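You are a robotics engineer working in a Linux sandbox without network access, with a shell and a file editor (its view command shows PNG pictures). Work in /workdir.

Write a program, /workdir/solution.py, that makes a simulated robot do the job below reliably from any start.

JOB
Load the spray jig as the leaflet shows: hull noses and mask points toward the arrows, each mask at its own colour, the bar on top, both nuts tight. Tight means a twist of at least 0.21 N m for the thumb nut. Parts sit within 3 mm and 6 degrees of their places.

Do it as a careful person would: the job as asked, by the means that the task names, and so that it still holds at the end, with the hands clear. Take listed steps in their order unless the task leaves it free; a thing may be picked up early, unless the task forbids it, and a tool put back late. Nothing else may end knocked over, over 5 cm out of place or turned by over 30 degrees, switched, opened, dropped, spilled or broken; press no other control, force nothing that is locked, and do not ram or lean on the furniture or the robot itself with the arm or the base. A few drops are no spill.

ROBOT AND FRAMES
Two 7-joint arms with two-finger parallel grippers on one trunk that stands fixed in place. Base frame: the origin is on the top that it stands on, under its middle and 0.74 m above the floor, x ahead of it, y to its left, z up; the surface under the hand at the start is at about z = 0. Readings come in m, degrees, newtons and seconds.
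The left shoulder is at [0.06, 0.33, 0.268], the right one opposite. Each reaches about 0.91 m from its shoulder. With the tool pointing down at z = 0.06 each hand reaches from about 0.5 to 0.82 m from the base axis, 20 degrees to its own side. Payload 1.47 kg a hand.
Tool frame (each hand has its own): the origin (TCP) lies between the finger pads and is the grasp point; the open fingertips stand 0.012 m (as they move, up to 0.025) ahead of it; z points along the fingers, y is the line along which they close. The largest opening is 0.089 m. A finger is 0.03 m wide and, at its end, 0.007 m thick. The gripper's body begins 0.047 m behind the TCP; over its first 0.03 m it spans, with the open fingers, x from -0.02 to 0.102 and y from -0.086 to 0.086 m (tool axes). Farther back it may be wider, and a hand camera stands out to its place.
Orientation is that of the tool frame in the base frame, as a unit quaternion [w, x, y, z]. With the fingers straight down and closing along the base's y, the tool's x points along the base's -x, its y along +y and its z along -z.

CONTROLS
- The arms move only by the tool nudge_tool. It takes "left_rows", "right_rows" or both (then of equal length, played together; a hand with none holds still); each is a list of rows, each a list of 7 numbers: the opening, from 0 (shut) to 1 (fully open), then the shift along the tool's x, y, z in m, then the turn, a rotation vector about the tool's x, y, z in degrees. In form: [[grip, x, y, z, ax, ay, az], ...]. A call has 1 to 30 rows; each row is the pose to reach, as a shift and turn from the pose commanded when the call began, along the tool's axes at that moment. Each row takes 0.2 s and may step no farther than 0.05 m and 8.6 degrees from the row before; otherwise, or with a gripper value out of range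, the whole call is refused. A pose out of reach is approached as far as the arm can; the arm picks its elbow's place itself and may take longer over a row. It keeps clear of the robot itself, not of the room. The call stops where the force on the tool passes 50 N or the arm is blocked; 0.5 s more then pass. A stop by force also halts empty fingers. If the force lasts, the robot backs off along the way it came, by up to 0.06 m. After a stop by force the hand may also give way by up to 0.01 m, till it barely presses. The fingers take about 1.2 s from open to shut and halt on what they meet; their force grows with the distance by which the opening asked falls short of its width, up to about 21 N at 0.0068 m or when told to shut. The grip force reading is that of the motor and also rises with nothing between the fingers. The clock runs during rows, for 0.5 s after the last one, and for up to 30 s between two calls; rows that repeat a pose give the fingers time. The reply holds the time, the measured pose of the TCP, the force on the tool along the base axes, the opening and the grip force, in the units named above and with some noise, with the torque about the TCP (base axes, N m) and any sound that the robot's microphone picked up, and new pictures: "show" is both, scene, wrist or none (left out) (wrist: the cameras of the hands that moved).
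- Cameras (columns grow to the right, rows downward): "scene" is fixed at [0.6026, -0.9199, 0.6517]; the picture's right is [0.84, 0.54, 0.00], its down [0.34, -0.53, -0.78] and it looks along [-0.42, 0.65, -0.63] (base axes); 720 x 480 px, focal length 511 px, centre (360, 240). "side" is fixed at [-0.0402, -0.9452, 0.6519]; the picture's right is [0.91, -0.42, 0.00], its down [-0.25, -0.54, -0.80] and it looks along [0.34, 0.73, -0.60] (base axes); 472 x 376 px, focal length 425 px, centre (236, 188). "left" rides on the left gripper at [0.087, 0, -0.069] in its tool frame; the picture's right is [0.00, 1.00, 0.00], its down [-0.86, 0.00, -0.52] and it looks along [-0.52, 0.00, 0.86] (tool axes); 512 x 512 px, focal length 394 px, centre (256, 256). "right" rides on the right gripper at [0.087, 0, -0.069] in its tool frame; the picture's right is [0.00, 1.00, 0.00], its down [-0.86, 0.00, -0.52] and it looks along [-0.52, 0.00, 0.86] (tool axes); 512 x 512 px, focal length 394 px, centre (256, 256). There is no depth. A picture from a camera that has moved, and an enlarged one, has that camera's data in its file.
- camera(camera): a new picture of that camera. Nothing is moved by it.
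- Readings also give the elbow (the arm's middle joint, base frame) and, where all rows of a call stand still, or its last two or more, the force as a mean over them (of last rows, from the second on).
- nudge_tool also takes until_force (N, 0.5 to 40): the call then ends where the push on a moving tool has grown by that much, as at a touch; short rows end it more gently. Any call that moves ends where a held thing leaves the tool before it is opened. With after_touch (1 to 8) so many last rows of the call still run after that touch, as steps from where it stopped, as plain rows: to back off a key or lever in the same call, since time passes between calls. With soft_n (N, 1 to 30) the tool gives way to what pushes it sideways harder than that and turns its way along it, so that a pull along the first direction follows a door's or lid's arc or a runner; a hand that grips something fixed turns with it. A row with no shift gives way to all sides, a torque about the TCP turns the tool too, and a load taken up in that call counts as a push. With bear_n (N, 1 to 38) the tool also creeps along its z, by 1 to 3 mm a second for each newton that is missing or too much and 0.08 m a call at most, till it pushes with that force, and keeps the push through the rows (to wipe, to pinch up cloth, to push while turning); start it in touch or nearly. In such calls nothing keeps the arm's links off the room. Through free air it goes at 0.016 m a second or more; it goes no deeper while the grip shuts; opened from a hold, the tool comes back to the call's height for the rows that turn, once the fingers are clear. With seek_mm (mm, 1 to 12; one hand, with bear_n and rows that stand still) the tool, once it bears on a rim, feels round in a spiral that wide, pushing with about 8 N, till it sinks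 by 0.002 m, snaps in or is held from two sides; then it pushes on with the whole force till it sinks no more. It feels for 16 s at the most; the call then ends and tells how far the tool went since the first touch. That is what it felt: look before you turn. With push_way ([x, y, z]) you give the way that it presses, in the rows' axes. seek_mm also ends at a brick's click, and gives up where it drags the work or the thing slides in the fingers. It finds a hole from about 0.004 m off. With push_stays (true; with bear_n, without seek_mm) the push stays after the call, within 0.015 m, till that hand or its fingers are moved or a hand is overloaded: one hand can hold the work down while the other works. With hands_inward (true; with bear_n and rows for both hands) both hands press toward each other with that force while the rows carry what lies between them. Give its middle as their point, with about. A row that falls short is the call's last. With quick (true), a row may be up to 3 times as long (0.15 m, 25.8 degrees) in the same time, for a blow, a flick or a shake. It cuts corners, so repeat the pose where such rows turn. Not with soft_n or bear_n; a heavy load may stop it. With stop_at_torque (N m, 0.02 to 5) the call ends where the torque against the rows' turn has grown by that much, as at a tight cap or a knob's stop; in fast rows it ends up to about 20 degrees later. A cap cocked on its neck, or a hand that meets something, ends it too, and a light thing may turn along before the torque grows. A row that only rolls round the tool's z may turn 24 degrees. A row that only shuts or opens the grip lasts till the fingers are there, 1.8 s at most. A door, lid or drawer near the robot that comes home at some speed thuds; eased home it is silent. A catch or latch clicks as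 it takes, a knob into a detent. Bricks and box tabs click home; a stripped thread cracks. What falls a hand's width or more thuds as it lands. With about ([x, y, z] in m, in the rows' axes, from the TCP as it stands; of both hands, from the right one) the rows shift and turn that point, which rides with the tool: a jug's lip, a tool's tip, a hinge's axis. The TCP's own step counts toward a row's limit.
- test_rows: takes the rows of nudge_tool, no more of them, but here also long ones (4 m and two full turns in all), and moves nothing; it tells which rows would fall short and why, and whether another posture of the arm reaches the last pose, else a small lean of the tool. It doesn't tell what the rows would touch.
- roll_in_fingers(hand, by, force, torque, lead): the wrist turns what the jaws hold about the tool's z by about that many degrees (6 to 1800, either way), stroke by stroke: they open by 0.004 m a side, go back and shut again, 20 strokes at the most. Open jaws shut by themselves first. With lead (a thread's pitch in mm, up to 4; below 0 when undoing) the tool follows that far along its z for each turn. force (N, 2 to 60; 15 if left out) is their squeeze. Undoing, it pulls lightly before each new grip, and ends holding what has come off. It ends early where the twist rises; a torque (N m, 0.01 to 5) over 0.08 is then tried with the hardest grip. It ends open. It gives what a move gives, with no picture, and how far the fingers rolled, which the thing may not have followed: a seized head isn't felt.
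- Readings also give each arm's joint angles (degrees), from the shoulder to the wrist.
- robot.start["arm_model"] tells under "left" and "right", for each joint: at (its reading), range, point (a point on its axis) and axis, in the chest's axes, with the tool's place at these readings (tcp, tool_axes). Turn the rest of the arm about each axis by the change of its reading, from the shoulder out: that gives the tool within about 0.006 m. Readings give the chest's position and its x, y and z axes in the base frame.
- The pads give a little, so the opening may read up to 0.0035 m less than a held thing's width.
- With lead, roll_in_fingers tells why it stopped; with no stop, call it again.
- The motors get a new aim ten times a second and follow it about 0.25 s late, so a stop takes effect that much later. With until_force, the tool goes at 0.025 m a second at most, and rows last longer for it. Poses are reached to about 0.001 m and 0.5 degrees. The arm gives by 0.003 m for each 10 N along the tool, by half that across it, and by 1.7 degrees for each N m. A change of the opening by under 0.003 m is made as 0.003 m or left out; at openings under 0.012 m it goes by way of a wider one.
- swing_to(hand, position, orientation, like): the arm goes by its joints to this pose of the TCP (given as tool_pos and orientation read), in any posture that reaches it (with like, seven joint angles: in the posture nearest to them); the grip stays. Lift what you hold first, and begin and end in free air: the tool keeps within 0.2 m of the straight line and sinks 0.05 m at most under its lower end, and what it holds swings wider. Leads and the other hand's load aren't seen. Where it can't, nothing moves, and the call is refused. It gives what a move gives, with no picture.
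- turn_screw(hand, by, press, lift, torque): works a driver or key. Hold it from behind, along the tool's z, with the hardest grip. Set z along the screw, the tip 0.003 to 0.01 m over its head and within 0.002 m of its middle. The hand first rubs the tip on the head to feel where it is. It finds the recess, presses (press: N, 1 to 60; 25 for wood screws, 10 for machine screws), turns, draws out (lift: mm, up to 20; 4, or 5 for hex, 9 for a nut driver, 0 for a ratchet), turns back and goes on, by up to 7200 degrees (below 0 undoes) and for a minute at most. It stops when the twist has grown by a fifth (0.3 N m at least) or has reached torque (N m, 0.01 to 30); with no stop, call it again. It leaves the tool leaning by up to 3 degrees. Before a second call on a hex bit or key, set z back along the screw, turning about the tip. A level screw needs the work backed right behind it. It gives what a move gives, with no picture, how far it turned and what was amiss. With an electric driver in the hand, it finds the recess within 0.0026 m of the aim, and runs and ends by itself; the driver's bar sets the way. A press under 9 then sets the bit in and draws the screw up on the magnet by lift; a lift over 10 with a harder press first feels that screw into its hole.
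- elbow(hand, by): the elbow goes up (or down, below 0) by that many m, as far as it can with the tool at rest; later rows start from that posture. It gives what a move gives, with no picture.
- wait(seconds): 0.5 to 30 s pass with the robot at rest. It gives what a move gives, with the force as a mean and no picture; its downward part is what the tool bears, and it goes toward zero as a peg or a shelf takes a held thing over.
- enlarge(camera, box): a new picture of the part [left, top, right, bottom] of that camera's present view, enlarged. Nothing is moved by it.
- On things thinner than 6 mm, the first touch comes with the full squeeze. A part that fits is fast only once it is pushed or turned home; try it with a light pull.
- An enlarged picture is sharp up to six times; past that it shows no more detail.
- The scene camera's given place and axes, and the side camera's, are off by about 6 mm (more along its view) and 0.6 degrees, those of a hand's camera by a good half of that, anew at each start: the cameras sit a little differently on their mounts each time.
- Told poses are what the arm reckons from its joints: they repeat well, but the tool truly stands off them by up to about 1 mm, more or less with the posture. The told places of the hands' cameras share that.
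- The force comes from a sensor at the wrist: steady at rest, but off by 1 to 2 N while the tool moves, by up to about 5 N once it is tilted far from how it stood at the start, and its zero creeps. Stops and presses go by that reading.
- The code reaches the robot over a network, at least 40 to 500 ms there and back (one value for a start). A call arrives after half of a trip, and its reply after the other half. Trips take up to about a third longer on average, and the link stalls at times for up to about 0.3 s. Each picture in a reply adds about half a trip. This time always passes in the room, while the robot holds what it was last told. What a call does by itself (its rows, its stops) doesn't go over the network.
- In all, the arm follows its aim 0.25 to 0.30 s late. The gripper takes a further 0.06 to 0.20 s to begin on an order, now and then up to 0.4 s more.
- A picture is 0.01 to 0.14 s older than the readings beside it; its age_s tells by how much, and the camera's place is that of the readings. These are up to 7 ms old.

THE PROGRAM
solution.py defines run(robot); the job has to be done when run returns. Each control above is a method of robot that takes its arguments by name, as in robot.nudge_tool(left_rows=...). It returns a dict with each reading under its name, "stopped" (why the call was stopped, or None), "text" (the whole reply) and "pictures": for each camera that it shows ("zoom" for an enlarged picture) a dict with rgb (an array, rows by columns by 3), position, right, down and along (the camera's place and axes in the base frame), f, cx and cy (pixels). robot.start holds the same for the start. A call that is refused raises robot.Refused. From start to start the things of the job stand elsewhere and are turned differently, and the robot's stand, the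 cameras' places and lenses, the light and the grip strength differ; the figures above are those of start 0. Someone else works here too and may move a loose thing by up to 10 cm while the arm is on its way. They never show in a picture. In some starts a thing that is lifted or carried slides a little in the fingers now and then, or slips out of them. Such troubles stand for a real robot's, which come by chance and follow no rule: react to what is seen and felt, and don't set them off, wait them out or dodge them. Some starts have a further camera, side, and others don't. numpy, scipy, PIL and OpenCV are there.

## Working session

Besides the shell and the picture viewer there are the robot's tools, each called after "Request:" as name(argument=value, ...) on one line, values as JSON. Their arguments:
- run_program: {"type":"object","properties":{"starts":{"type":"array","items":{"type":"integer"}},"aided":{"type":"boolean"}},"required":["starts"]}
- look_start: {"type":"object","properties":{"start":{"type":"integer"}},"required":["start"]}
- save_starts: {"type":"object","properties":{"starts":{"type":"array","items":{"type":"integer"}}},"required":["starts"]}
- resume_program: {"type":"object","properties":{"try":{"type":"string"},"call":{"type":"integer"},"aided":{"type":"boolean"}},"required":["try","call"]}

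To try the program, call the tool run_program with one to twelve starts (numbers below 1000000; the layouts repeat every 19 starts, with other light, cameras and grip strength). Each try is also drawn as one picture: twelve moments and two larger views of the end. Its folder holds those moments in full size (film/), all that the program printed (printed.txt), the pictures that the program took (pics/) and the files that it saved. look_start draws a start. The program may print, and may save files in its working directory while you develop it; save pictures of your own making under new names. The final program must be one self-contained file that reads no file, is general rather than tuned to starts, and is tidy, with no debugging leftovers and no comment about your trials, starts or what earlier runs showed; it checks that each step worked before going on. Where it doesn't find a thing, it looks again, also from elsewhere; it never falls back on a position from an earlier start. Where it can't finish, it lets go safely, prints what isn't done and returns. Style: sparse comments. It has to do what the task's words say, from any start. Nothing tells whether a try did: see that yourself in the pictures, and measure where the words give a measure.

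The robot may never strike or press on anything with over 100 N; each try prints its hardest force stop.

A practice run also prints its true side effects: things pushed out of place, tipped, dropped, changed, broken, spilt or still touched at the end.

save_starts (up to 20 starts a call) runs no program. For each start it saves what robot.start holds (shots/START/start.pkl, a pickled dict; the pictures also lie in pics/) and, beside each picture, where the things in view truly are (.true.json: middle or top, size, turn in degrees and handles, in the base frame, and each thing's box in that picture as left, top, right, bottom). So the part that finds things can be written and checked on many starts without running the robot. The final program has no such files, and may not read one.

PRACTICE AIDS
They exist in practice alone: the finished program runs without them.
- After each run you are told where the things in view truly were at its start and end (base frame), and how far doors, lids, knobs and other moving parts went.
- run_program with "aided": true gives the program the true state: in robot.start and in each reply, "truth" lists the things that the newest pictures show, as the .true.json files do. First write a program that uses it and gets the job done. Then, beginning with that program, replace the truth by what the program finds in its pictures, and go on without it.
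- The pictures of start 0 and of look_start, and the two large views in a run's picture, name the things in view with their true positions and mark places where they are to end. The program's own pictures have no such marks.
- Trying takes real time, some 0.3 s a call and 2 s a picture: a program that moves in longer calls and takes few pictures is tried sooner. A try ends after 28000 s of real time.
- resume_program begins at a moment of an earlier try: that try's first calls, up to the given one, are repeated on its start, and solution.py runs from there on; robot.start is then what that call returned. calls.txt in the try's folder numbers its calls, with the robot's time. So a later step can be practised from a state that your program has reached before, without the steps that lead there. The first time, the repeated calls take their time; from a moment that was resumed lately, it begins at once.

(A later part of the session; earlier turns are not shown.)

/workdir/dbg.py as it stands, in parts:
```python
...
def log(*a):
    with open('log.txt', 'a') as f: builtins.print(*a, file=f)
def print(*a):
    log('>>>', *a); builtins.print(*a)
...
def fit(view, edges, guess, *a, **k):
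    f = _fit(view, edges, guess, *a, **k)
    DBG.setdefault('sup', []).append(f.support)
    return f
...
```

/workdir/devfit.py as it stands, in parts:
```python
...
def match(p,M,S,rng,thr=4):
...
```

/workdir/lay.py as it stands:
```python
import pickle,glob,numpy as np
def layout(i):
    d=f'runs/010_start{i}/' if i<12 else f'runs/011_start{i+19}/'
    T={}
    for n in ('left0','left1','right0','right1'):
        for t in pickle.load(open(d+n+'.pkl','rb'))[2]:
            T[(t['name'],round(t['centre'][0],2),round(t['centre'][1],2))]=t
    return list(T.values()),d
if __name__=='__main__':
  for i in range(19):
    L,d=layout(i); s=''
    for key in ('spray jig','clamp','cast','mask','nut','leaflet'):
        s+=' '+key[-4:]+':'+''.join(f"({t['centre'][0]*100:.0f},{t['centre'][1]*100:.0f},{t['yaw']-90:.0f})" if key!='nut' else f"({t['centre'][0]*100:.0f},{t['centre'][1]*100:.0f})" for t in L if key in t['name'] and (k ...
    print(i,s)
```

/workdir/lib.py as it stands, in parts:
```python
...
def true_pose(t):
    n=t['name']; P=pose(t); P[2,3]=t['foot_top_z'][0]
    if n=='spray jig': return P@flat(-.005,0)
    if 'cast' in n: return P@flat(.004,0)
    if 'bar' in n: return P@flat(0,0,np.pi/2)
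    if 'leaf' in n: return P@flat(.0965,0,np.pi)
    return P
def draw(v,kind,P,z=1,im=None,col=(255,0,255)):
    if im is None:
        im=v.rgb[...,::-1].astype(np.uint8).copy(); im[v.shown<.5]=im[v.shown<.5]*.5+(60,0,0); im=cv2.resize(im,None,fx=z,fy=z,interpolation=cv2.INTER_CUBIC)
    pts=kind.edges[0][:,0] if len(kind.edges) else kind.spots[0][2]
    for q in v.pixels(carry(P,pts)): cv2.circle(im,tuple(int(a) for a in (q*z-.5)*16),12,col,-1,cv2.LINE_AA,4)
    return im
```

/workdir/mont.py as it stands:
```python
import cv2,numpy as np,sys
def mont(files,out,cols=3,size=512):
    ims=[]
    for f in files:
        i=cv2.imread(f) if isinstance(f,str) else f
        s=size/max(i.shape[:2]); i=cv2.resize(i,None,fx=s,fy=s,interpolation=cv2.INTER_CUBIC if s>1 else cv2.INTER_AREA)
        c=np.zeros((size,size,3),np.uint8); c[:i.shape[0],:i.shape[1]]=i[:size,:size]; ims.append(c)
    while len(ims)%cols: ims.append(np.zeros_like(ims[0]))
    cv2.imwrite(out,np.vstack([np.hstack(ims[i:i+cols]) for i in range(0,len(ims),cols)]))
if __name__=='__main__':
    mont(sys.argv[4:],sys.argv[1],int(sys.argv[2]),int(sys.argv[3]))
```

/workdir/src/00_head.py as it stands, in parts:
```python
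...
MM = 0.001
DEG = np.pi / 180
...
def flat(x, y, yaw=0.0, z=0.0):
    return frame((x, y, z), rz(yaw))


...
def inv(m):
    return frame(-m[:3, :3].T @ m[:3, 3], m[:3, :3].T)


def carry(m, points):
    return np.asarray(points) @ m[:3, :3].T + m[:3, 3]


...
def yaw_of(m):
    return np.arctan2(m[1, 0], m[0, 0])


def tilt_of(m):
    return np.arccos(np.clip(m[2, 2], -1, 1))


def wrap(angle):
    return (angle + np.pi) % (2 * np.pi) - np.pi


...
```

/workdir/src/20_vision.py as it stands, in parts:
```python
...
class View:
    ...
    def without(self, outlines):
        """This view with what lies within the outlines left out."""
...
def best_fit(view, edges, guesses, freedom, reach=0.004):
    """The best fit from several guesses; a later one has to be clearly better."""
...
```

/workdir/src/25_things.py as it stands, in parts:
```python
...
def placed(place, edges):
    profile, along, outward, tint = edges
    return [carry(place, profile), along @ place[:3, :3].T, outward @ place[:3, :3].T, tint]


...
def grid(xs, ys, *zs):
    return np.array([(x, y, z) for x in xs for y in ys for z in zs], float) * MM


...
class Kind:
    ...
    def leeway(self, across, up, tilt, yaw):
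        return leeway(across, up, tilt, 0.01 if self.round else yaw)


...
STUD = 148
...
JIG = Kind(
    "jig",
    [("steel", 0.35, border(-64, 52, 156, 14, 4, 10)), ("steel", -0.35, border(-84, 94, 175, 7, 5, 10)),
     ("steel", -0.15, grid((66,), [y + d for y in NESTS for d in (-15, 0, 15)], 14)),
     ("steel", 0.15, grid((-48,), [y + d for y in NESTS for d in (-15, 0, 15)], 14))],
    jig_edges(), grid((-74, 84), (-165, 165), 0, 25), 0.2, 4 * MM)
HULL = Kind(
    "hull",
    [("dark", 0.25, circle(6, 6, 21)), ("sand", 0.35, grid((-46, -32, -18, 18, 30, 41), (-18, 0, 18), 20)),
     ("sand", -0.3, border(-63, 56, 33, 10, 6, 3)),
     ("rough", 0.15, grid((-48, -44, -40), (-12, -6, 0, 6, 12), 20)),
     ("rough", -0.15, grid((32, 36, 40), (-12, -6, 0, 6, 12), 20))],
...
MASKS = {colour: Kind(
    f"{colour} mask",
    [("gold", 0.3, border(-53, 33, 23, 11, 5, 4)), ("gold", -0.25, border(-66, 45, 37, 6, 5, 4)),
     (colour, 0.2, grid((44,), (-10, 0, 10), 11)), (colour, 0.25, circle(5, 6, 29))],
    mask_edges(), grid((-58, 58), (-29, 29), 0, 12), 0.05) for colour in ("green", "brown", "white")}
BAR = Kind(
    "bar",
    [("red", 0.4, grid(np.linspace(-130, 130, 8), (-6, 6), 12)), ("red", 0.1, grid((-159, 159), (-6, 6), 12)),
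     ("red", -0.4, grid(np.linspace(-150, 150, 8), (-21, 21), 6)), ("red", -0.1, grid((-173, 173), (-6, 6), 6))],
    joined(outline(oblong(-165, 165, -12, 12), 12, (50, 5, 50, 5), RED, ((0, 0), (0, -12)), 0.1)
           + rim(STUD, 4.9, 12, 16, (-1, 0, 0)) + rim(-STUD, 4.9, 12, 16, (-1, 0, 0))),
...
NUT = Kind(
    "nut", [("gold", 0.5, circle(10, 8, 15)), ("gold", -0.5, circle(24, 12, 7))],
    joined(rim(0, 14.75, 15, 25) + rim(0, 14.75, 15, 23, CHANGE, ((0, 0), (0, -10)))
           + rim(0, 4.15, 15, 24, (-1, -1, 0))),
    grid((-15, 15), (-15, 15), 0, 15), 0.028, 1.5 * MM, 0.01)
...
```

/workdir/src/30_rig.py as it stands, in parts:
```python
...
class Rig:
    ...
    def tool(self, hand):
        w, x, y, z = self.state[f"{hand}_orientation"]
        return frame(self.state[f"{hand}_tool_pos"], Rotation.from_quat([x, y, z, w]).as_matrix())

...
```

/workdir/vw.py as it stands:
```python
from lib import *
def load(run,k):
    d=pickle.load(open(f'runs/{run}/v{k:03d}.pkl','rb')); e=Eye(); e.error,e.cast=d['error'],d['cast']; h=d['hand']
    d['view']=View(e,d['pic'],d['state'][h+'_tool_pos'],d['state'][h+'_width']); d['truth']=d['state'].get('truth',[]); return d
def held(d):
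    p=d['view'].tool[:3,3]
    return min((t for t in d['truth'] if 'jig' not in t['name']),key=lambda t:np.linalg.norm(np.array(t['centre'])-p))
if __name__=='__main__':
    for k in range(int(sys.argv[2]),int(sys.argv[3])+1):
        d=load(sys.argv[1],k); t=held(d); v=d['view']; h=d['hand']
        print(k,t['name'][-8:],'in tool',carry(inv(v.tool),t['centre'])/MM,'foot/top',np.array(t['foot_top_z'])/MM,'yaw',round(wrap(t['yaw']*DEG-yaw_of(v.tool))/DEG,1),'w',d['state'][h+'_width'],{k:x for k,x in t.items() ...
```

```bash
cd /workdir && grep -n "" runs/040_start84/log.txt | sed -n '216,275p' | cut -c1-200; cat sup.py; cat lib.py; sed -n 150,300p src/20_vision.py
```

```text
216:   #390 t=856 nudge_tool: stopped in row 7 (right hand): touch
217:   #390 feel -> 10.1 mm (0.0s)
218:   #391 t=866 nudge_tool: the right tool went since the first touch: [0.005, 0.0018, -0.0062] | stopped in row 3 (right hand): it sank and bears again, or is held from two sides; the commanded pos
219:   #391 seek -> 6.3 mm (0.0s)
220:      v083 see_jig jig 0.74/1 moved [ 1.3 -0.  -0.1] [ 0.   0.  -0.3] err [-1.9 -7.6  0. ] [0.  0.  0.4]
221:      v083 check_seat nut 0.74/2 moved [-1.2 -0.   0.2] [-0.1  0.1 -0.3] err [ 2.4 59.7 62.3] [  0.    0.2 -91.6]
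222:>>> load: the nut doesn't sit right
223:#394 t=871 load  {'attempt': 2}
224:#394 t=871 plan nut 
225:   #394 plan -> right 2.5 grip [ 0.   0.  27.1] yaw 120 goal 2 (0.2s)
226:#394 t=871 take nut 
227:#399 t=881 turn_over nut 
228:#399 t=881 plan upturned nut 
229:   #399 plan -> left 1.5 grip [ 0.   0.  35.7] yaw 0 goal 0 (0.1s)
230:#399 t=881 take upturned nut 
231:      v085 see_loose upturned nut 0.89/1 moved [ 59.9  -0.4 -62.2] [ 0.1 -0.1  0.1] err [ 0.2 -0.   0. ] [ -0.    0.  -91.6]
232:>>> load: the upturned nut lies otherwise than planned for
233:#404 t=892 load  {'attempt': 3}
234:#404 t=892 find  
235:#414 t=911 plan nut 
236:   #414 plan -> right 3.4 grip [ 0.   0.  27.1] yaw 60 goal 2 (0.2s)
237:#414 t=911 take nut 
238:#417 t=918 turn_over nut 
239:#417 t=918 plan upturned nut 
240:   #417 plan -> right 1.5 grip [ 0.   0.  35.7] yaw 120 goal 0 (0.1s)
241:#417 t=918 take upturned nut 
242:      v091 see_loose upturned nut 0.96/1 moved [-6.5  4.8 -0.1] [-0.  0. -0.] err [-0.2 -0.4 -0.1] [ -0.   0. -91.]
243:   #424 feel -> 0.4 mm (0.0s)
244:      v093 see_held upturned nut 0.95/1 moved [0.  0.1 0.3] [ 0.4  0.2 -0. ] err [ 0.7  0.  -0.2] [  0.2  -0.  -91.1]
245:   #429 POSTURE right from [ 32. -20.   7. 150.   3.  50. -84.] asked [  99.  -78.  -55.  154.   17.   12. -100.] got [  81.  -57.  -44.  149.   68.   31. -136.]
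246:      v094 see_held upturned nut 0.72/12 moved [-0.  -0.1 -0.1] [-0.  0. -0.] err [ 7.2 -0.3 15.5] [ 69.1 -69.4 -69.6]
247:   #436 feel -> -0.4 mm (0.0s)
248:>>> load: the nut lay upside down
249:#441 t=960 put_down left nut 
250:#442 t=961 convey left nut 
251:   #446 t=973 nudge_tool: stopped in row 19 (left hand): touch
252:   #446 feel -> 5.5 mm (0.0s)
253:#448 t=976 load  {'attempt': 4}
254:#448 t=976 plan nut 
255:   #448 plan -> left 3.2 grip [ 0.   0.  27.1] yaw 60 goal 2 (0.3s)
256:#448 t=976 take nut 
257:      v095 see_loose nut 0.96/1 moved [-0.8 -0.7  0. ] [-0.  0.  0.] err [ 0.6 -0.6  0. ] [ -0.  -0. 155.]
258:   #456 feel -> -0.2 mm (0.0s)
259:      v097 see_held nut 1.00/1 moved [-0.1  0.2 -0.4] [ 0.2 -0.2 -0. ] err [ 0.7 -0.3 -0.1] [  0.1   0.1 154.6]
260:#460 t=995 convey left nut 
261:#461 t=997 insert left nut 
262:      v098 see_held nut 0.98/1 moved [0.  0.1 0.1] [ 0.1 -0.1 -0. ] err [ 0.5 -0.8 -0.1] [  0.3   0.3 155.1]
263:      v098 see_jig jig 0.88/6 moved [ 0.7  7.5 -0.1] [ 0.   0.  -0.2] err [-1.2 -0.1 -0. ] [0.  0.  0.2]
264:      v098 see_stud jig 1.00/1 moved [ 0.5 -0.6 -0. ] [0. 0. 0.] err [-0.7 -0.7 -0. ] [0.  0.  0.2]
265:      v099 see_held nut 1.00/1 moved [-0.  0. -0.] [ 0.  0. -0.] err [ 1.  -0.3  0.1] [ -0.1   0.  155.1]
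266:   #471 t=1011 nudge_tool: stopped in row 9 (left hand): touch
267:   #471 feel -> 3.6 mm (0.0s)
268:      v100 see_jig jig 1.00/1 moved [-0.3  0.  -0. ] [0.  0.  0.2] err [-1.  -0.7 -0.1] [0.  0.  0.4]
269:      v100 check_seat nut 1.00/2 moved [-0.3 -0.4 -0.4] [ 0.1 -0.1  0.2] err [ 0.5 -0.5 -0.4] [  0.2   0.1 156.4]
270:#474 t=1015 tighten nut {'attempt': 0}
271:      v101 see_jig jig 0.78/1 moved [-0.4  0.5 -0.1] [ 0.   0.  -0.2] err [-1.4 -0.2 -0.2] [0.  0.  0.2]
272:      v101 see_nut nut 0.96/2 moved [0.7 0.3 0.8] [-0.1  0.1 -0.2] err [-0.2 -0.5  0.4] [  0.    0.  156.2]
273:   #479 feel -> 0.2 mm (0.0s)
274:   #481 t=1058 roll_in_fingers: fingers rolled: 540.0 | strokes: 4
275:   #481 roll -> left [  12.   26.   57.  120.  -29.   49. -139.] right [  1. -25.  -0.  75.  -0. 100.   0.] (0.0s)
import sys,glob,re,collections,numpy as np
D=collections.defaultdict(list)
for f in sum((glob.glob(f'runs/{a}*/log.txt') for a in sys.argv[1:]),[]):
    for l in open(f):
        m=re.match(r'\s+v(\d+) (\w+) (.*?) (\d\.\d\d)/(\d+)',l)
        if m: D[m[2],m[3].split()[-1]].append((float(m[4]),f.split('/')[1],m[1]))
for k,v in sorted(D.items()): v.sort(); print(k,len(v),np.percentile([x[0] for x in v],(5,20,50)).round(2),v[:3])
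import glob,pickle,json,time,sys
for f in sorted(glob.glob('/workdir/src/*.py')): exec(compile(open(f).read(),f,'exec'))
from lay import layout
from mont import mont
np.set_printoptions(precision=2,suppress=True,linewidth=200)
def pose(t): return flat(*t['centre'][:2],(t['yaw']-90)*DEG)
def true0(i):
    out=[]
    for f in glob.glob(f"/workdir/shots/{i}/pics/*.true.json"): out+=json.load(open(f))["things"]
    return out
def true_pose(t):
    n=t['name']; P=pose(t); P[2,3]=t['foot_top_z'][0]
    if n=='spray jig': return P@flat(-.005,0)
    if 'cast' in n: return P@flat(.004,0)
    if 'bar' in n: return P@flat(0,0,np.pi/2)
    if 'leaf' in n: return P@flat(.0965,0,np.pi)
    return P
def draw(v,kind,P,z=1,im=None,col=(255,0,255)):
    if im is None:
        im=v.rgb[...,::-1].astype(np.uint8).copy(); im[v.shown<.5]=im[v.shown<.5]*.5+(60,0,0); im=cv2.resize(im,None,fx=z,fy=z,interpolation=cv2.INTER_CUBIC)
    pts=kind.edges[0][:,0] if len(kind.edges) else kind.spots[0][2]
    for q in v.pixels(carry(P,pts)): cv2.circle(im,tuple(int(a) for a in (q*z-.5)*16),12,col,-1,cv2.LINE_AA,4)
    return im
            if (colour, height) not in maps:
                maps[colour, height] = np.multiply(*mosaic(views, images[colour], floor_grid(xs, ys, z + height)))
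            probes.append((maps[colour, height], complex(x, y) / cell, weight / len(points)))
    first, last = turns or (0, kind.period)
    best = np.full((len(xs) - 2 * pad, len(ys) - 2 * pad), -1, np.float32)
    yaws = np.zeros_like(best)
    for yaw in np.arange(first, last, 1.5 * cell / radius):
        score = np.zeros_like(best)
        for image, at, weight in probes:
            at *= np.exp(1j * yaw)
            i, j = pad + round(at.real), pad + round(at.imag)
            cv2.scaleAdd(image[i:i + score.shape[0], j:j + score.shape[1]], weight, score, score)
        yaws[score > best] = yaw
        best = np.maximum(best, score)
    found = []
    for _ in range(count):
        i, j = np.unravel_index(blurred(best, 0.7).argmax(), best.shape)
        found.append((float(best[i, j]), flat(xs[i + pad], ys[j + pad], yaws[i, j], z)))
        cv2.circle(best, (int(j), int(i)), int(kind.spacing / cell), -1, -1)
    return found


@dataclass
class Fit:
    """A measured pose, the share of its edges that were seen there, and its covariance in its own axes."""
    pose: np.ndarray
    support: float
    spread: np.ndarray


def edges_seen(view, edges, pose, reach):
    """Looks across each edge for the step in colour; gives the edge's points, normals and pixels."""
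    profile, along, outward, tint = edges
    world, each = carry(pose, profile), np.arange(len(profile))
    pixels = view.pixels(world)
    tangent, away = (view.pixels(world[:, 0] + 1e-4 * v @ pose[:3, :3].T) - pixels[:, 0] for v in (along, outward))
    tangent = unit(tangent)
    normal = tangent[:, ::-1] * (1, -1)
    normal *= np.sign((away * normal).sum(1, keepdims=True))
    outermost = (pixels * normal[:, None]).sum(2).argmax(1)
    points, pixels = profile[each, outermost], pixels[each, outermost]
    steps = np.arange(-reach - 1.5, reach + 1.6, 0.5)
    lines = pixels[:, None] + steps[:, None] * normal[:, None]
    colours = np.mean([sample(view.rgb, lines + k * tangent[:, None]) for k in (-1.5, 0, 1.5)], axis=0)
    change, steps = colours[:, :-4] - colours[:, 4:], steps[2:-2]
    sharpness = np.where(tint.any(1, keepdims=True), (change * unit(tint)[:, None]).sum(2),
                         np.linalg.norm(change, axis=2))
    peak = (sharpness * np.exp(-0.5 * (steps / reach) ** 2))[:, 1:-1].argmax(1) + 1
    a, b, c = (sharpness[each, peak + k] for k in (-1, 0, 1))
    offset = steps[peak] + 0.5 * np.clip(0.5 * (a - c) / np.minimum(a - 2 * b + c, -1e-6), -1, 1)
    found = pixels + offset[:, None] * normal
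    shown = np.minimum(sample(view.shown, pixels), sample(view.shown, found)) > 0.9
    clear = shown & (b > 6)
    return points[clear], normal[clear], found[clear], shown.sum()


def leeway(across, up, tilt, yaw):
    """How far a guess may be off, from mm and degrees."""
    return np.array([across * MM, across * MM, up * MM, tilt * DEG, tilt * DEG, yaw * DEG])


def fit(view, edges, guess, freedom, reach=0.004):
    """Fits a thing's edges to a picture."""
    pose, prior, scale = guess, np.diag(freedom ** -2), view.scale(guess[:3, 3])
    support, information = 0.0, prior
    for width in np.geomspace(max(3.0, reach * scale), 2.0, 6):
        points, normal, found, shown = edges_seen(view, edges, pose, width)
        if len(points) < 12:
            return Fit(guess, 0.0, np.linalg.inv(prior))
        for _ in range(5):
            placed = inv(view.camera) @ pose
            local = carry(placed, points)
            ray, zoom = local[:, :2] / local[:, 2:], view.f / local[:, 2]
            miss = ((ray * view.f + view.centre - found) * normal).sum(1)
            slope = np.c_[normal, -(normal * ray).sum(1)] * zoom[:, None] @ placed[:3, :3]
            slope = np.c_[slope, np.cross(points, slope)]
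            noise = np.hypot(0.4, 0.15 * MM * zoom)
            weight = 1 / (1 + (miss / np.maximum(noise, width / 4)) ** 2) ** 2 / (2 * noise) ** 2
            information = slope.T @ (slope * weight[:, None]) + prior
            pull = slope.T @ (miss * weight) + prior @ six_of(inv(guess) @ pose)
            pose = pose @ small(-np.linalg.solve(information, pull))
        support = np.sum(np.abs(miss) < 1.5 * noise + 0.3) / shown
    return Fit(pose, support, np.linalg.inv(information))


def toward(view, pose, dz):
    """The pose that looks much the same in the view but lies higher by dz."""
    ray = view.camera[:3, 3] - pose[:3, 3]
    return frame(ray * dz / ray[2]) @ pose


def best_fit(view, edges, guesses, freedom, reach=0.004):
    """The best fit from several guesses; a later one has to be clearly better."""
    best = Fit(None, -1.0, None)
    for guess in guesses:
        seen = fit(view, edges, guess, freedom, reach)
        if seen.support > best.support + 0.04:
            best = seen
        if best.support > 0.88:
            break
    return best


def calibrate(views, kind, places):
    """Finds the camera's true mount from views of one thing from several sides; gives the thing's pose."""
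    eye, x = views[0].eye, np.r_[np.zeros(6), places[0][:2, 3], yaw_of(places[0])]
    for reach, needed in ((0.008, 1), (0.006, 2), (0.003, 3)):
        fits = [best_fit(view, kind.edges, [toward(view, place, dz) for dz in (0, 0.008, -0.008)],
                         leeway(4, 4, 1, 2), reach) for view, place in zip(views, places)]
        seen = [(view.told, inv(view.camera) @ f.pose,
                 np.linalg.cholesky(np.linalg.inv(f.spread + np.diag(leeway(0.4, 0.4, 0.15, 0.15) ** 2))).T)
                for view, f in zip(views, fits) if f.support > 0.6]
        if len(seen) < needed:
            raise Trouble(f"the {kind.name} wasn't seen well enough")

        def misses(x):
            return np.concatenate([weight @ six_of(inv(told @ small(x[:6]) @ local) @ flat(*x[6:]))
                                   for told, local, weight in seen] + [x[:6] / leeway(4, 4, 0.4, 0.4)])

        x = least_squares(misses, x, loss="soft_l1", f_scale=2, x_scale=MM).x
        eye.error, places = small(x[:6]), [flat(*x[6:])] * len(views)
    return places[0]
```

```bash
cd /workdir && export OMP_NUM_THREADS=1 OPENBLAS_NUM_THREADS=1 && cat mont.py && cat > t39.py <<'E'
from vw import *
ims=[]
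for k in (63,71,75,76,77,82):
    d=load('040_start84',k); v=d['view']
    tj=[t for t in d['truth'] if t['name']=='spray jig']
    J=true_pose(tj[0]) if tj else d['jig']
    im=draw(v,JIG,J,1.3)
    tb=[t for t in d['truth'] if 'bar' in t['name']]
    im=draw(v,BAR,true_pose(tb[0]),1.3,im,(0,255,0))
    ims.append(im)
cv2.imwrite('v/a.png',np.vstack([np.hstack(ims[:3]),np.hstack(ims[3:])]))
E
python3 t39.py
```

```text
import cv2,numpy as np,sys
def mont(files,out,cols=3,size=512):
    ims=[]
    for f in files:
        i=cv2.imread(f) if isinstance(f,str) else f
        s=size/max(i.shape[:2]); i=cv2.resize(i,None,fx=s,fy=s,interpolation=cv2.INTER_CUBIC if s>1 else cv2.INTER_AREA)
        c=np.zeros((size,size,3),np.uint8); c[:i.shape[0],:i.shape[1]]=i[:size,:size]; ims.append(c)
    while len(ims)%cols: ims.append(np.zeros_like(ims[0]))
    cv2.imwrite(out,np.vstack([np.hstack(ims[i:i+cols]) for i in range(0,len(ims),cols)]))
if __name__=='__main__':
    mont(sys.argv[4:],sys.argv[1],int(sys.argv[2]),int(sys.argv[3]))
```

View /workdir/v/a.png

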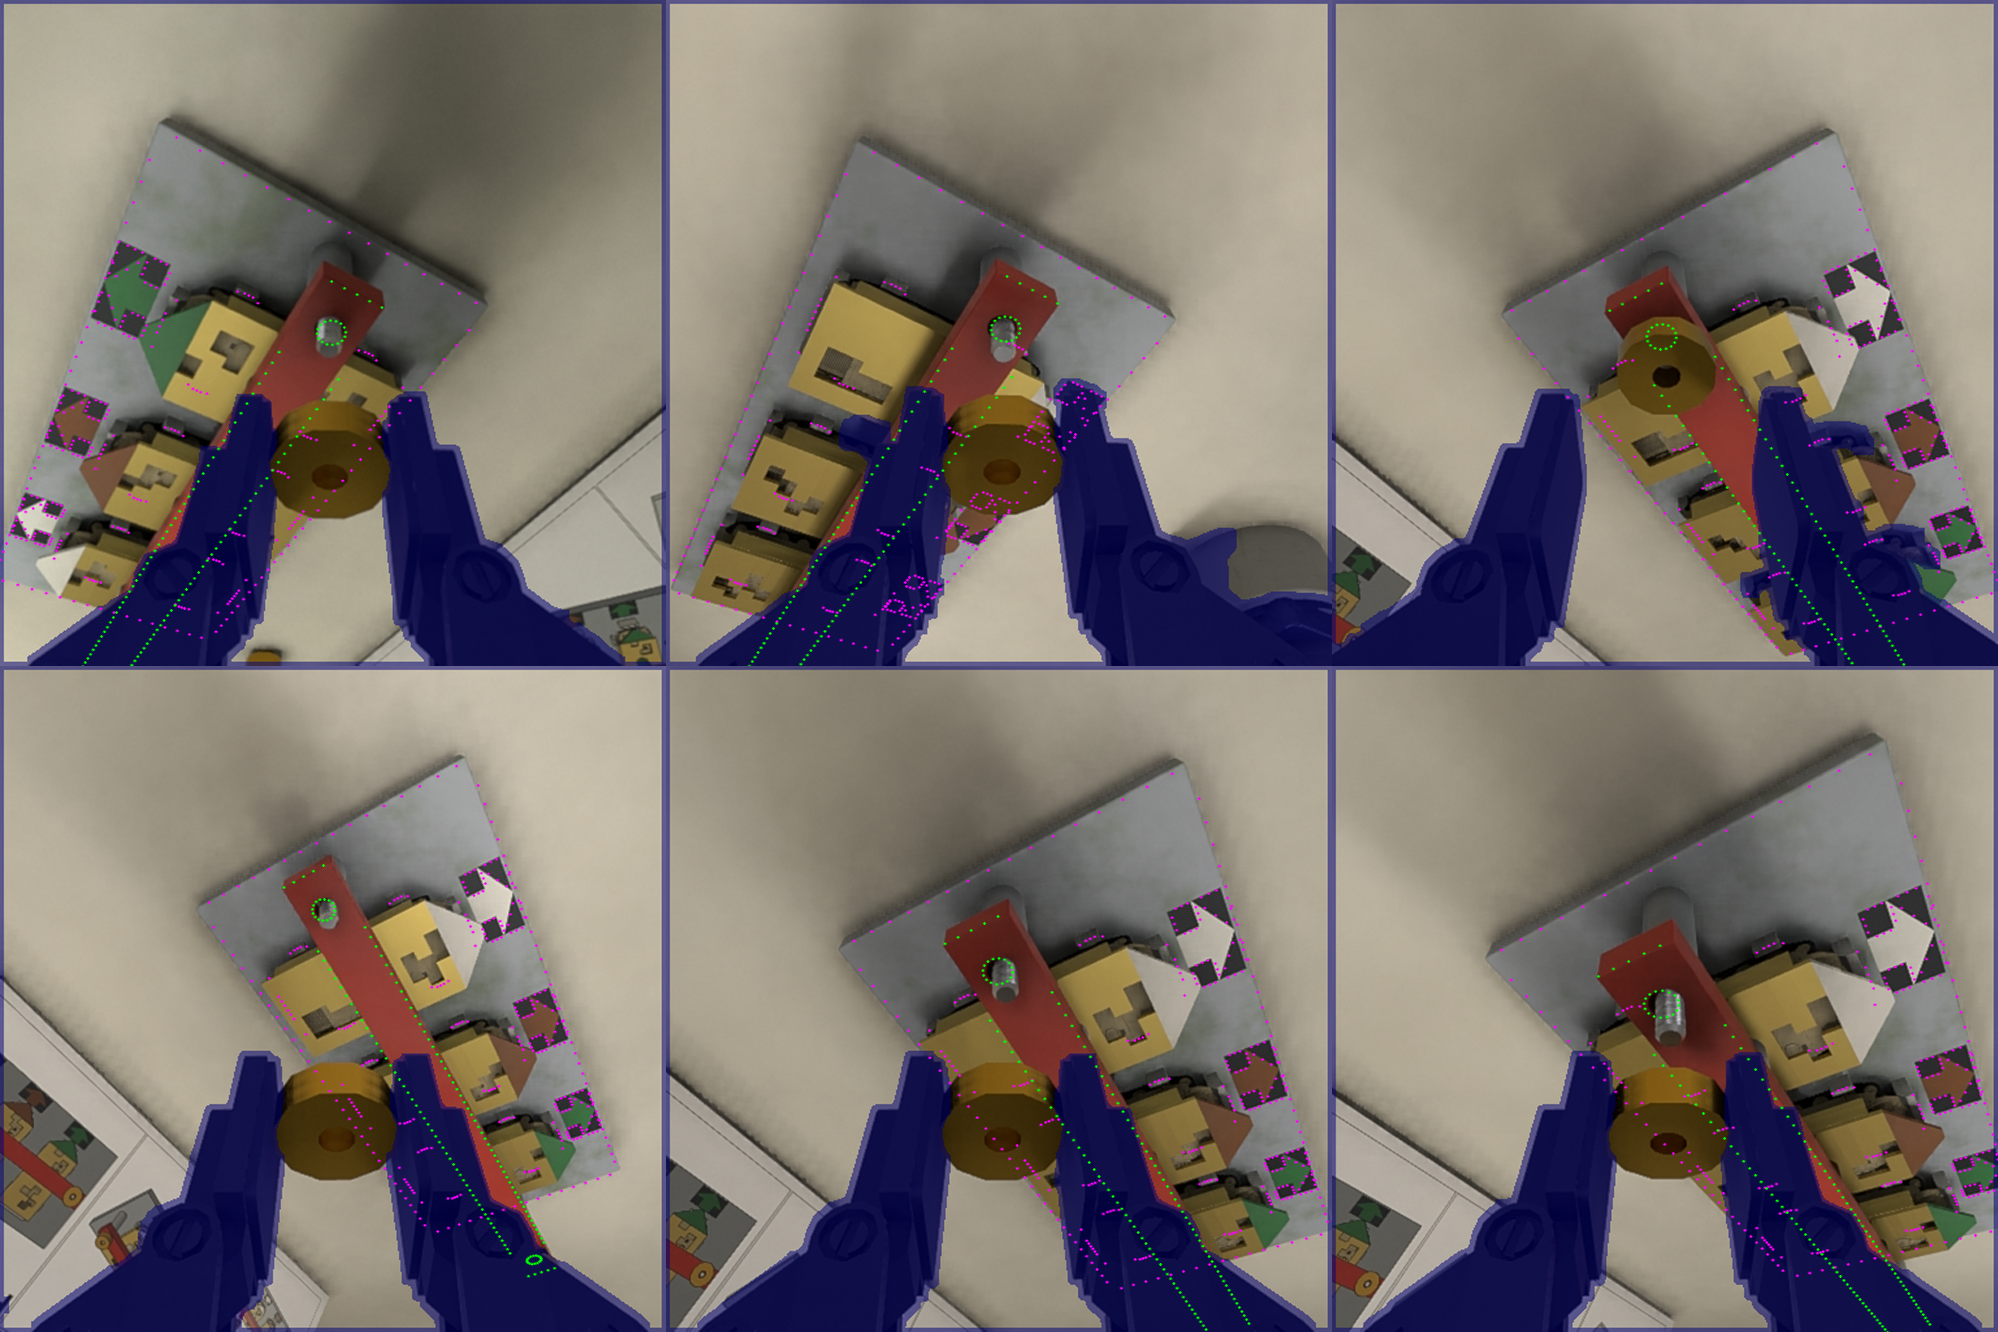

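```bash
cd /workdir && export OMP_NUM_THREADS=1 OPENBLAS_NUM_THREADS=1 && cat > t40.py <<'E'
from vw import *
import re,os
def kinds(): return {k.name:k for k in [HULL,BAR,NUT,*MASKS.values()]}
K=kinds()
def see(view,edges,jig):
    seen = fit(view, edges, jig, leeway(1.2, 0.5, 0.1, 0.5), 0.0025)
    if seen.support < 0.7:
        guesses = [jig @ flat(x * MM, 0, yaw * DEG) for x, yaw in ((0, 0), (4, 0), (-4, 0), (0, 1), (0, -1))]
        loose = best_fit(view, edges, guesses, leeway(5, 0.5, 0.1, 3), 0.006)
        seen = loose if loose.support > seen.support + 0.08 else seen
    return seen
R=[]
for run in sorted(sum((glob.glob(f'runs/{a}_*') for a in sys.argv[1:]),[])):
    run=run[5:]
    for l in open(f'runs/{run}/log.txt'):
        m=re.match(r'\s+v(\d+) see_jig',l)
        if not m: continue
        d=load(run,int(m[1])); v=d['view']
        bar=[p for p in d['parts'] if p[0]=='bar'][0]
        tj=[t for t in d['truth'] if t['name']=='spray jig']
        if bar[3] is None or not tj: continue
        J=true_pose(tj[0])
        out=lambda names:[carry(p[1],K[p[0]].corners) for p in d['parts'] if p[1] is not None and p[0] in names]
        heldnut=[carry(v.tool,grid((-16,16),(-16,16),12,28))] if d['state'][d['hand']+'_grasp_force']>6 else []
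        y=np.sign(carry(inv(J),v.tool[:3,3])[1])*STUD*MM
        row=[]
        for view,edges in ((v.without(out(['nut'])+heldnut),placed(bar[3],BAR.edges)),(v.without(out(K)+heldnut),JIG.edges)):
            s=see(view,edges,d['jig']); e=carry(inv(J),carry(s.pose,(0,y,.08)))-(0,y,.08)
            row+=[s.support,*e[:2]/MM,wrap(yaw_of(s.pose)-yaw_of(J))/DEG]
        R.append((run,m[1],row))
A=np.array([r[2] for r in R]); print(len(A))
for n,B in (('bar',A[:,:4]),('plate',A[:,4:])):
    print(n,'support pct',np.percentile(B[:,0],(0,1,5,20,50)),'mean',B[:,1:].mean(0),'sd',B[:,1:].std(0),'dist pct',np.percentile(np.hypot(B[:,1],B[:,2]),(50,90,99,100)))
for r in R:
    if np.hypot(*r[2][1:3])>2.2 or np.hypot(*r[2][5:7])>2.0 or r[2][4]<.6: print(r[0],r[1],np.array(r[2]))
E
time python3 t40.py 024 028 040
```

```text
262
bar support pct [0.48 0.66 0.73 0.84 0.95] mean [-0.17 -0.41  0.08] sd [0.97 1.12 0.34] dist pct [0.96 1.77 8.11 8.45]
plate support pct [0.55 0.57 0.65 0.73 0.8 ] mean [-0.17 -0.17  0.07] sd [0.66 0.65 0.27] dist pct [0.72 1.41 2.37 4.06]
024_start60 087 [ 0.82 -1.45 -1.82  0.13  0.91 -0.8  -1.05  0.17]
024_start60 090 [ 1.   -1.17 -2.12 -0.02  0.93 -0.65 -1.23 -0.05]
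024_start60 091 [ 0.98 -1.21 -2.13 -0.02  0.88 -0.56 -1.07 -0.1 ]
024_start71 063 [ 0.82  0.25 -1.29 -0.2   0.58  0.21 -0.88 -0.05]
024_start71 068 [ 0.81  0.64 -0.88 -0.06  0.6  -0.31 -0.52 -0.09]
024_start71 070 [ 0.96  1.42 -2.23  0.17  0.8   0.3  -0.51  0.14]
024_start71 071 [ 0.94  1.32 -2.14  0.25  0.78  1.06  0.6   0.07]
024_start73 082 [ 0.82 -0.77 -0.12  0.14  0.71 -0.6  -2.64  0.53]
028_start83 094 [ 0.95 -0.06 -0.83 -0.41  0.56 -0.26 -0.34 -0.24]
028_start90 071 [ 0.97  0.74 -0.26 -0.08  0.55  0.61  0.73 -0.17]
028_start90 072 [ 1.    0.68 -0.14 -0.08  0.58  0.56  0.41  0.02]
028_start90 075 [ 0.99  0.79 -0.08 -0.1   0.56  0.52  0.99 -0.22]
040_start104 073 [ 0.66  2.73  0.88 -0.08  0.78 -0.96 -3.78  0.05]
040_start80 086 [ 1.   -2.18 -2.15  0.6   0.87 -1.09 -0.45 -0.03]
040_start80 087 [ 1.   -1.95 -2.16  0.42  0.81 -1.78 -1.16  0.52]
040_start80 088 [ 0.48 -1.22 -1.28  0.43  0.75 -1.85 -1.1   0.58]
040_start84 071 [ 0.81 -1.15  0.63  1.39  0.85  0.38 -4.04  0.09]
040_start84 077 [ 0.71 -4.43 -7.2   0.67  0.81 -1.64 -0.66  0.57]
040_start84 079 [ 0.85 -4.71 -6.69  0.67  0.84 -1.62 -0.48  0.56]
040_start84 081 [ 0.84 -4.89 -6.78  0.67  0.84 -1.68 -0.74  0.57]
040_start84 083 [ 0.74 -2.82 -7.56  0.37  0.85 -1.8  -0.44  0.58]
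040_start84 102 [ 0.98 -2.36  0.1   0.32  0.89 -1.3  -0.52  0.07]
real	0m35.360s
user	0m32.551s
sys	0m2.521s
```

```bash
cd /workdir && grep -n "" runs/040_start94/log.txt | sed -n '8,110p' | cut -c1-190
```

```text
8:      v015 see_loose hull 0.90/1 moved [ 2.8 -0.4  0. ] [ 0.  -0.   0.9] err [-0.1  0.4  0. ] [ 0.  -0.  -0.7]
9:   #49 feel -> -0.2 mm (0.0s)
10:      v017 see_held hull 0.55/24 moved [-0.4 -0.7 -7.5] [-0.4 14.5 -0.2] err [ 2.5 -0.2 12.7] [-0.3 14.9  0.3]
11:#53 t=102 convey left hull 
12:#54 t=105 insert left hull 
13:      v018 see_held hull 0.88/3 moved [-2.4  0.6  0.8] [-0.   4.   0.2] err [3.9 0.6 3.6] [0.3 3.9 1. ]
14:      v018 see_jig jig 0.85/1 moved [ 0.  -0.1  0. ] [0.  0.  0.1] err [ 0.1 -0.2  0. ] [0.  0.  0.1]
15:      v019 see_held hull 0.89/12 moved [-0.1  0.1  0.1] [-0.2  0.2  0.1] err [ 4.6  0.1 -0.2] [-0.2  0.2  0.9]
16:   #64 t=117 nudge_tool: stopped in row 9 (left hand): touch
17:   #64 feel -> 7.5 mm (0.0s)
18:>>> the hull stopped 4 mm above its place
19:      v020 see_held hull 0.92/1 moved [-0.1 -0.   0. ] [-0.2  0.1  0.1] err [4.  0.6 0.3] [-0.3  0.1  1.1]
20:      v020 see_jig jig 0.77/1 moved [-0.3  0.1 -0.1] [0. 0. 0.] err [-0.2 -0.1 -0. ] [0.  0.  0.1]
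21:      v021 see_held hull 0.95/1 moved [-0.1 -0.   0. ] [-0.2  0.   0. ] err [ 4.2 -0.   1. ] [-0.2 -0.1  1.2]
22:   #75 t=131 nudge_tool: stopped in row 9 (left hand): touch
23:   #75 feel -> 7.9 mm (0.0s)
24:>>> the hull stopped 4 mm above its place
25:      v022 see_held hull 0.94/1 moved [-0.  -0.1  0. ] [-0.2 -0.1 -0. ] err [ 4.   0.8 -0. ] [ 0.1 -0.   0.7]
26:      v022 see_jig jig 0.81/1 moved [ 0.1 -0.  -0.2] [ 0.  0. -0.] err [-0.  -0.1 -0.2] [0.  0.  0.1]
27:      v023 see_held hull 0.93/1 moved [-0.1  0.1  0. ] [-0.1  0.1  0.1] err [4.  0.6 0.5] [0.  0.  1.3]
28:   #86 t=146 nudge_tool: stopped in row 10 (left hand): touch
29:   #86 feel -> 7.9 mm (0.0s)
30:>>> the hull stopped 4 mm above its place
31:      v024 see_held hull 0.88/1 moved [ 0.1  0.  -0. ] [-0.  -0.2 -0.1] err [4.5 0.2 0.1] [0.  0.1 1.1]
32:      v024 see_jig jig 0.79/1 moved [ 0.1  0.1 -0. ] [0. 0. 0.] err [ 0.   0.  -0.3] [0.  0.  0.1]
33:      v025 see_held hull 0.87/12 moved [ 0.1 -0.  -0. ] [-0.1 -0.   0.2] err [ 4.5  0.6 -0. ] [-0.1 -0.   1.2]
34:   #94 t=157 nudge_tool: stopped in row 9 (left hand): touch
35:   #94 feel -> 7.4 mm (0.0s)
36:>>> the hull stopped 3 mm above its place
37:      v026 see_held hull 0.79/12 moved [-1.  -0.  -0.2] [0.1 2.2 0.1] err [3.4 0.4 1. ] [-0.1  2.3  0.8]
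38:      v026 see_jig jig 0.79/1 moved [-0.1 -0.   0. ] [0. 0. 0.] err [-0.1 -0.  -0.2] [0.  0.  0.1]
39:      v027 see_held hull 0.73/12 moved [ 1.1 -0.2  0.1] [-0.1 -2.4  0. ] err [4.3 0.1 0.1] [ 0.  -2.   1.2]
40:   #105 t=171 nudge_tool: stopped in row 9 (left hand): touch
41:   #105 feel -> 8.1 mm (0.0s)
42:>>> the hull stopped 4 mm above its place
43:      v028 see_held hull 0.67/24 moved [-2.7 -0.2 -0.5] [0.1 6.2 0.1] err [2.1 0.2 0.9] [0.1 6.3 1.2]
44:      v028 see_jig jig 0.79/1 moved [ 0.3 -0.1  0.3] [ 0.  0. -0.] err [ 0.2 -0.1  0. ] [0.  0.  0.1]
45:      v029 see_held hull 0.73/12 moved [1.8 0.1 0.5] [ 0.1 -3.9 -0. ] err [4.4 0.6 3.6] [ 0.3 -3.9  1.2]
46:   #112 t=181 nudge_tool: stopped in row 9 (left hand): touch
47:   #112 feel -> 7.1 mm (0.0s)
48:>>> the hull stopped 3 mm above its place
49:>>> load: the hull doesn't go in
50:#113 t=182 put_down left hull 
51:#114 t=183 convey left hull 
52:   #117 t=188 nudge_tool: stopped in row 5 (left hand): touch
53:   #117 feel -> 48.6 mm (0.0s)
54:#119 t=191 load  {'attempt': 1}
55:#119 t=191 plan hull 
56:   #119 plan -> left 13.9 grip [-14.    0.   31.8] yaw 180 goal 1 (1.6s)
57:#119 t=191 take hull 
58:      v030 see_loose hull 0.80/3 moved [-3.1  0.2 -0. ] [ 0.   0.  16.9] err [0.1 0.  0. ] [ 0.  -0.   0.2]
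59:>>> load: the hull lies otherwise than planned for
60:#124 t=201 load  {'attempt': 2}
61:#124 t=201 plan hull 
62:   #124 plan -> left 12.2 grip [-14.    0.   31.8] yaw 180 goal 1 (1.7s)
63:#124 t=201 take hull 
64:      v031 see_loose hull 0.83/19 moved [-0.1 -0.1 -0. ] [ 0.   0.  -0.6] err [-0.  -0.1  0. ] [ 0.  -0.  -0.4]
65:   #132 feel -> -0.1 mm (0.0s)
66:      v033 see_held hull 0.90/21 moved [-3.1 -0.2 -7.3] [-0.6 18.9 -0. ] err [-1.1  0.5 15.6] [-0.5 19.  -0.4]
67:#136 t=220 convey left hull 
68:   #137 REFUSED swing_to was refused: it found no way there; nothing moved
69:   #137 POSTURE left from [  66.   56. -136.  166. -141.  -67.  101.] asked [  78.   48.  -73.  110. -133.  -83.  165.] got [  66.   56. -136.  166. -141.  -67.  101.]
70:#139 t=225 insert left hull 
71:      v034 see_held hull 0.89/1 moved [-0.4 -0.   0. ] [-0.   1.  -0.1] err [ 2.7 -0.4  1.1] [ 0.2  0.8 -0. ]
72:      v034 see_jig jig 0.92/1 moved [-0.2 -0.1  0. ] [ 0.  0. -0.] err [ 0.  -0.2  0.1] [0.  0.  0.1]
73:      v035 see_held hull 0.96/1 moved [0.3 0.1 0.1] [-0.  -0.9 -0.1] err [ 3.5  0.5 -0. ] [ 0.2 -0.8  0.3]
74:   #149 t=238 nudge_tool: stopped in row 10 (left hand): touch
75:   #149 feel -> 4.6 mm (0.0s)
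76:      v036 see_jig jig 0.90/1 moved [-0.   0.2 -0. ] [ 0.  0. -0.] err [-0.  0.  0.] [0. 0. 0.]
77:      v036 check_seat hull 0.90/2 moved [-1.2  0.1  0.3] [-0.1 -0.7  0.6] err [-0.2 -0.1  0.4] [-0.1 -0.7  0.7]
78:#152 t=242 load  {'attempt': 0}
79:#152 t=242 plan hull 
80:   #152 plan -> left 6.8 grip [-14.    0.   31.8] yaw 0 goal 0 (1.4s)
81:#152 t=242 take hull 
82:      v037 see_loose hull 0.87/3 moved [ 0.2 -0.   0.2] [-0.   0.  -0.4] err [0.2 0.2 0.2] [-0.   0.  -0.1]
83:   #162 feel -> 0.2 mm (0.0s)
84:      v039 see_held hull 0.94/6 moved [ 0.6 -0.  -1.3] [-0.  -2.1 -0. ] err [ 0.6 -0.4 -1.2] [ 0.  -2.1 -0.1]
85:#166 t=265 convey left hull 
86:#168 t=270 insert left hull 
87:      v040 see_held hull 0.92/1 moved [-0.2 -0.   0.7] [-0.   1.6  0.1] err [-0.3  0.4  1.7] [0.  1.6 0.3]
88:      v040 see_jig jig 0.95/1 moved [-0.1 -0.1 -0. ] [0. 0. 0.] err [-0.1 -0.  -0. ] [0.  0.  0.1]
89:      v041 see_held hull 0.90/1 moved [-0.3  0.   0.2] [0.  0.7 0. ] err [ 0.5 -0.   0.8] [-0.2  1.   0.2]
90:   #178 t=283 nudge_tool: stopped in row 10 (left hand): touch
91:   #178 feel -> 4.4 mm (0.0s)
92:      v042 see_jig jig 0.96/1 moved [-0.1 -0.   0.1] [ 0.  0. -0.] err [-0.2 -0.1  0.1] [0.  0.  0.1]
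93:      v042 check_seat hull 0.96/2 moved [-0.9  0.   0.2] [-0.1 -0.  -0.2] err [ 0.1 -0.   0.2] [-0.1 -0.  -0.2]
94:#181 t=287 load  {'attempt': 0}
95:#181 t=287 plan hull 
96:   #181 plan -> left 5.3 grip [-14.    0.   31.8] yaw 180 goal 0 (0.4s)
97:#181 t=287 take hull 
98:      v043 see_loose hull 0.86/3 moved [-0.9 -1.6  0.1] [ 0.  -0.  -1.4] err [-0.1  0.1  0.1] [ 0.  -0.  -0.2]
99:   #189 feel -> 0.5 mm (0.0s)
100:      v045 see_held hull 0.82/12 moved [ 0.1  0.  -0.4] [-0.  -0.4 -0.1] err [-0.7 -0.3 -0. ] [-0.3 -0.5  0.5]
101:#194 t=308 convey left hull 
102:#195 t=310 insert left hull 
103:      v046 see_held hull 0.92/1 moved [-0.   0.1  0. ] [ 0. -0.  0.] err [-0.6  0.5  0.7] [ 0.1  0.  -0.3]
104:      v046 see_jig jig 0.91/1 moved [0.1 0.  0. ] [ 0.  0. -0.] err [-0.1 -0.1  0.1] [0. 0. 0.]
105:      v047 see_held hull 0.92/1 moved [-0. -0. -0.] [-0.   0.1 -0. ] err [-0.5  0.5  1. ] [ 0.1  0.1 -0.3]
106:   #205 t=324 nudge_tool: stopped in row 10 (left hand): touch
107:   #205 feel -> 4.5 mm (0.0s)
108:      v048 see_jig jig 0.85/1 moved [-0.1  0.   0. ] [0. 0. 0.] err [-0.2 -0.1  0.2] [0.  0.  0.1]
109:      v048 check_seat hull 0.93/2 moved [-0.  -0.   0.3] [ 0.  -0.2 -0.1] err [-0.2 -0.1  0.4] [ 0.  -0.2 -0.1]
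110:#208 t=327 load  {'attempt': 0}
```

```bash
cd /workdir && export OMP_NUM_THREADS=1 OPENBLAS_NUM_THREADS=1 && grep -n "" runs/040_start94/log.txt | sed -n '1,8p' | cut -c1-190; cat > t41.py <<'E'
from vw import *
ims=[]
for k in (16,17,19,32,33,35):
    d=load('040_start94',k); v=d['view']; t=held(d)
    print(k,v.tool[:3,3],np.degrees(np.pi-tilt_of(v.tool)),d['state']['left_joint angles'],t['centre'],t['foot_top_z'],t['yaw'])
    im=draw(v,HULL,true_pose(t),1.1)
    ims.append(im)
cv2.imwrite('v/a.png',np.vstack([np.hstack(ims[:3]),np.hstack(ims[3:])]))
E
python3 t41.py; sed -n 47,56p runs/040_start94/calls.txt | cut -c1-250
```

```text
1:#0 t=0 survey  {'attempt': 0}
2:#10 t=17 calibrate left {'attempt': 0}
3:#24 t=42 calibrate right {'attempt': 0}
4:#38 t=67 load  {'attempt': 0}
5:#38 t=67 plan hull 
6:   #38 plan -> left 11.4 grip [-14.    0.   34.8] yaw 180 goal 0 (1.6s)
7:#38 t=67 take hull 
8:      v015 see_loose hull 0.90/1 moved [ 2.8 -0.4  0. ] [ 0.  -0.   0.9] err [-0.1  0.4  0. ] [ 0.  -0.  -0.7]
16 [0.17 0.41 0.08] 18.156577709983765 [32.9, -90.5, -70.2, 171.6, -59.9, 108.3, 35.5] [0.159, 0.405, 0.011] [0.0, 0.022] -81.0
17 [0.17 0.41 0.14] 17.63003450879644 [38.0, -91.0, -54.0, 165.6, -44.1, 113.6, 37.8] [0.162, 0.405, 0.113] [0.085, 0.141] -82.0
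19 [0.34 0.22 0.07] 36.563281711453655 [117.8, -71.8, -93.8, 127.3, -45.3, 93.9, 59.8] [0.325, 0.22, 0.047] [0.035, 0.059] -91.0
32 [0.17 0.41 0.07] 0.32992123851765576 [63.5, 46.4, -125.6, 171.8, -130.9, -51.3, 96.2] [0.162, 0.406, 0.011] [0.0, 0.022] -65.0
33 [0.17 0.41 0.14] 0.1425390153262333 [65.6, 56.0, -136.0, 165.7, -141.1, -66.8, 101.0] [0.163, 0.407, 0.112] [0.082, 0.141] -65.0
35 [0.34 0.13 0.07] 19.824697322648685 [73.4, 53.8, -65.8, 112.0, -126.4, -77.1, 161.1] [0.324, 0.129, 0.047] [0.035, 0.059] -90.0
47 93.2 s nudge_tool
48 94.2 s nudge_tool
49 96.5 s nudge_tool
50 97.6 s nudge_tool
51 99.4 s nudge_tool
52 101.2 s nudge_tool
53 102.1 s nudge_tool
54 104.8 s swing_to
55 105.8 s nudge_tool
56 106.7 s nudge_tool
```

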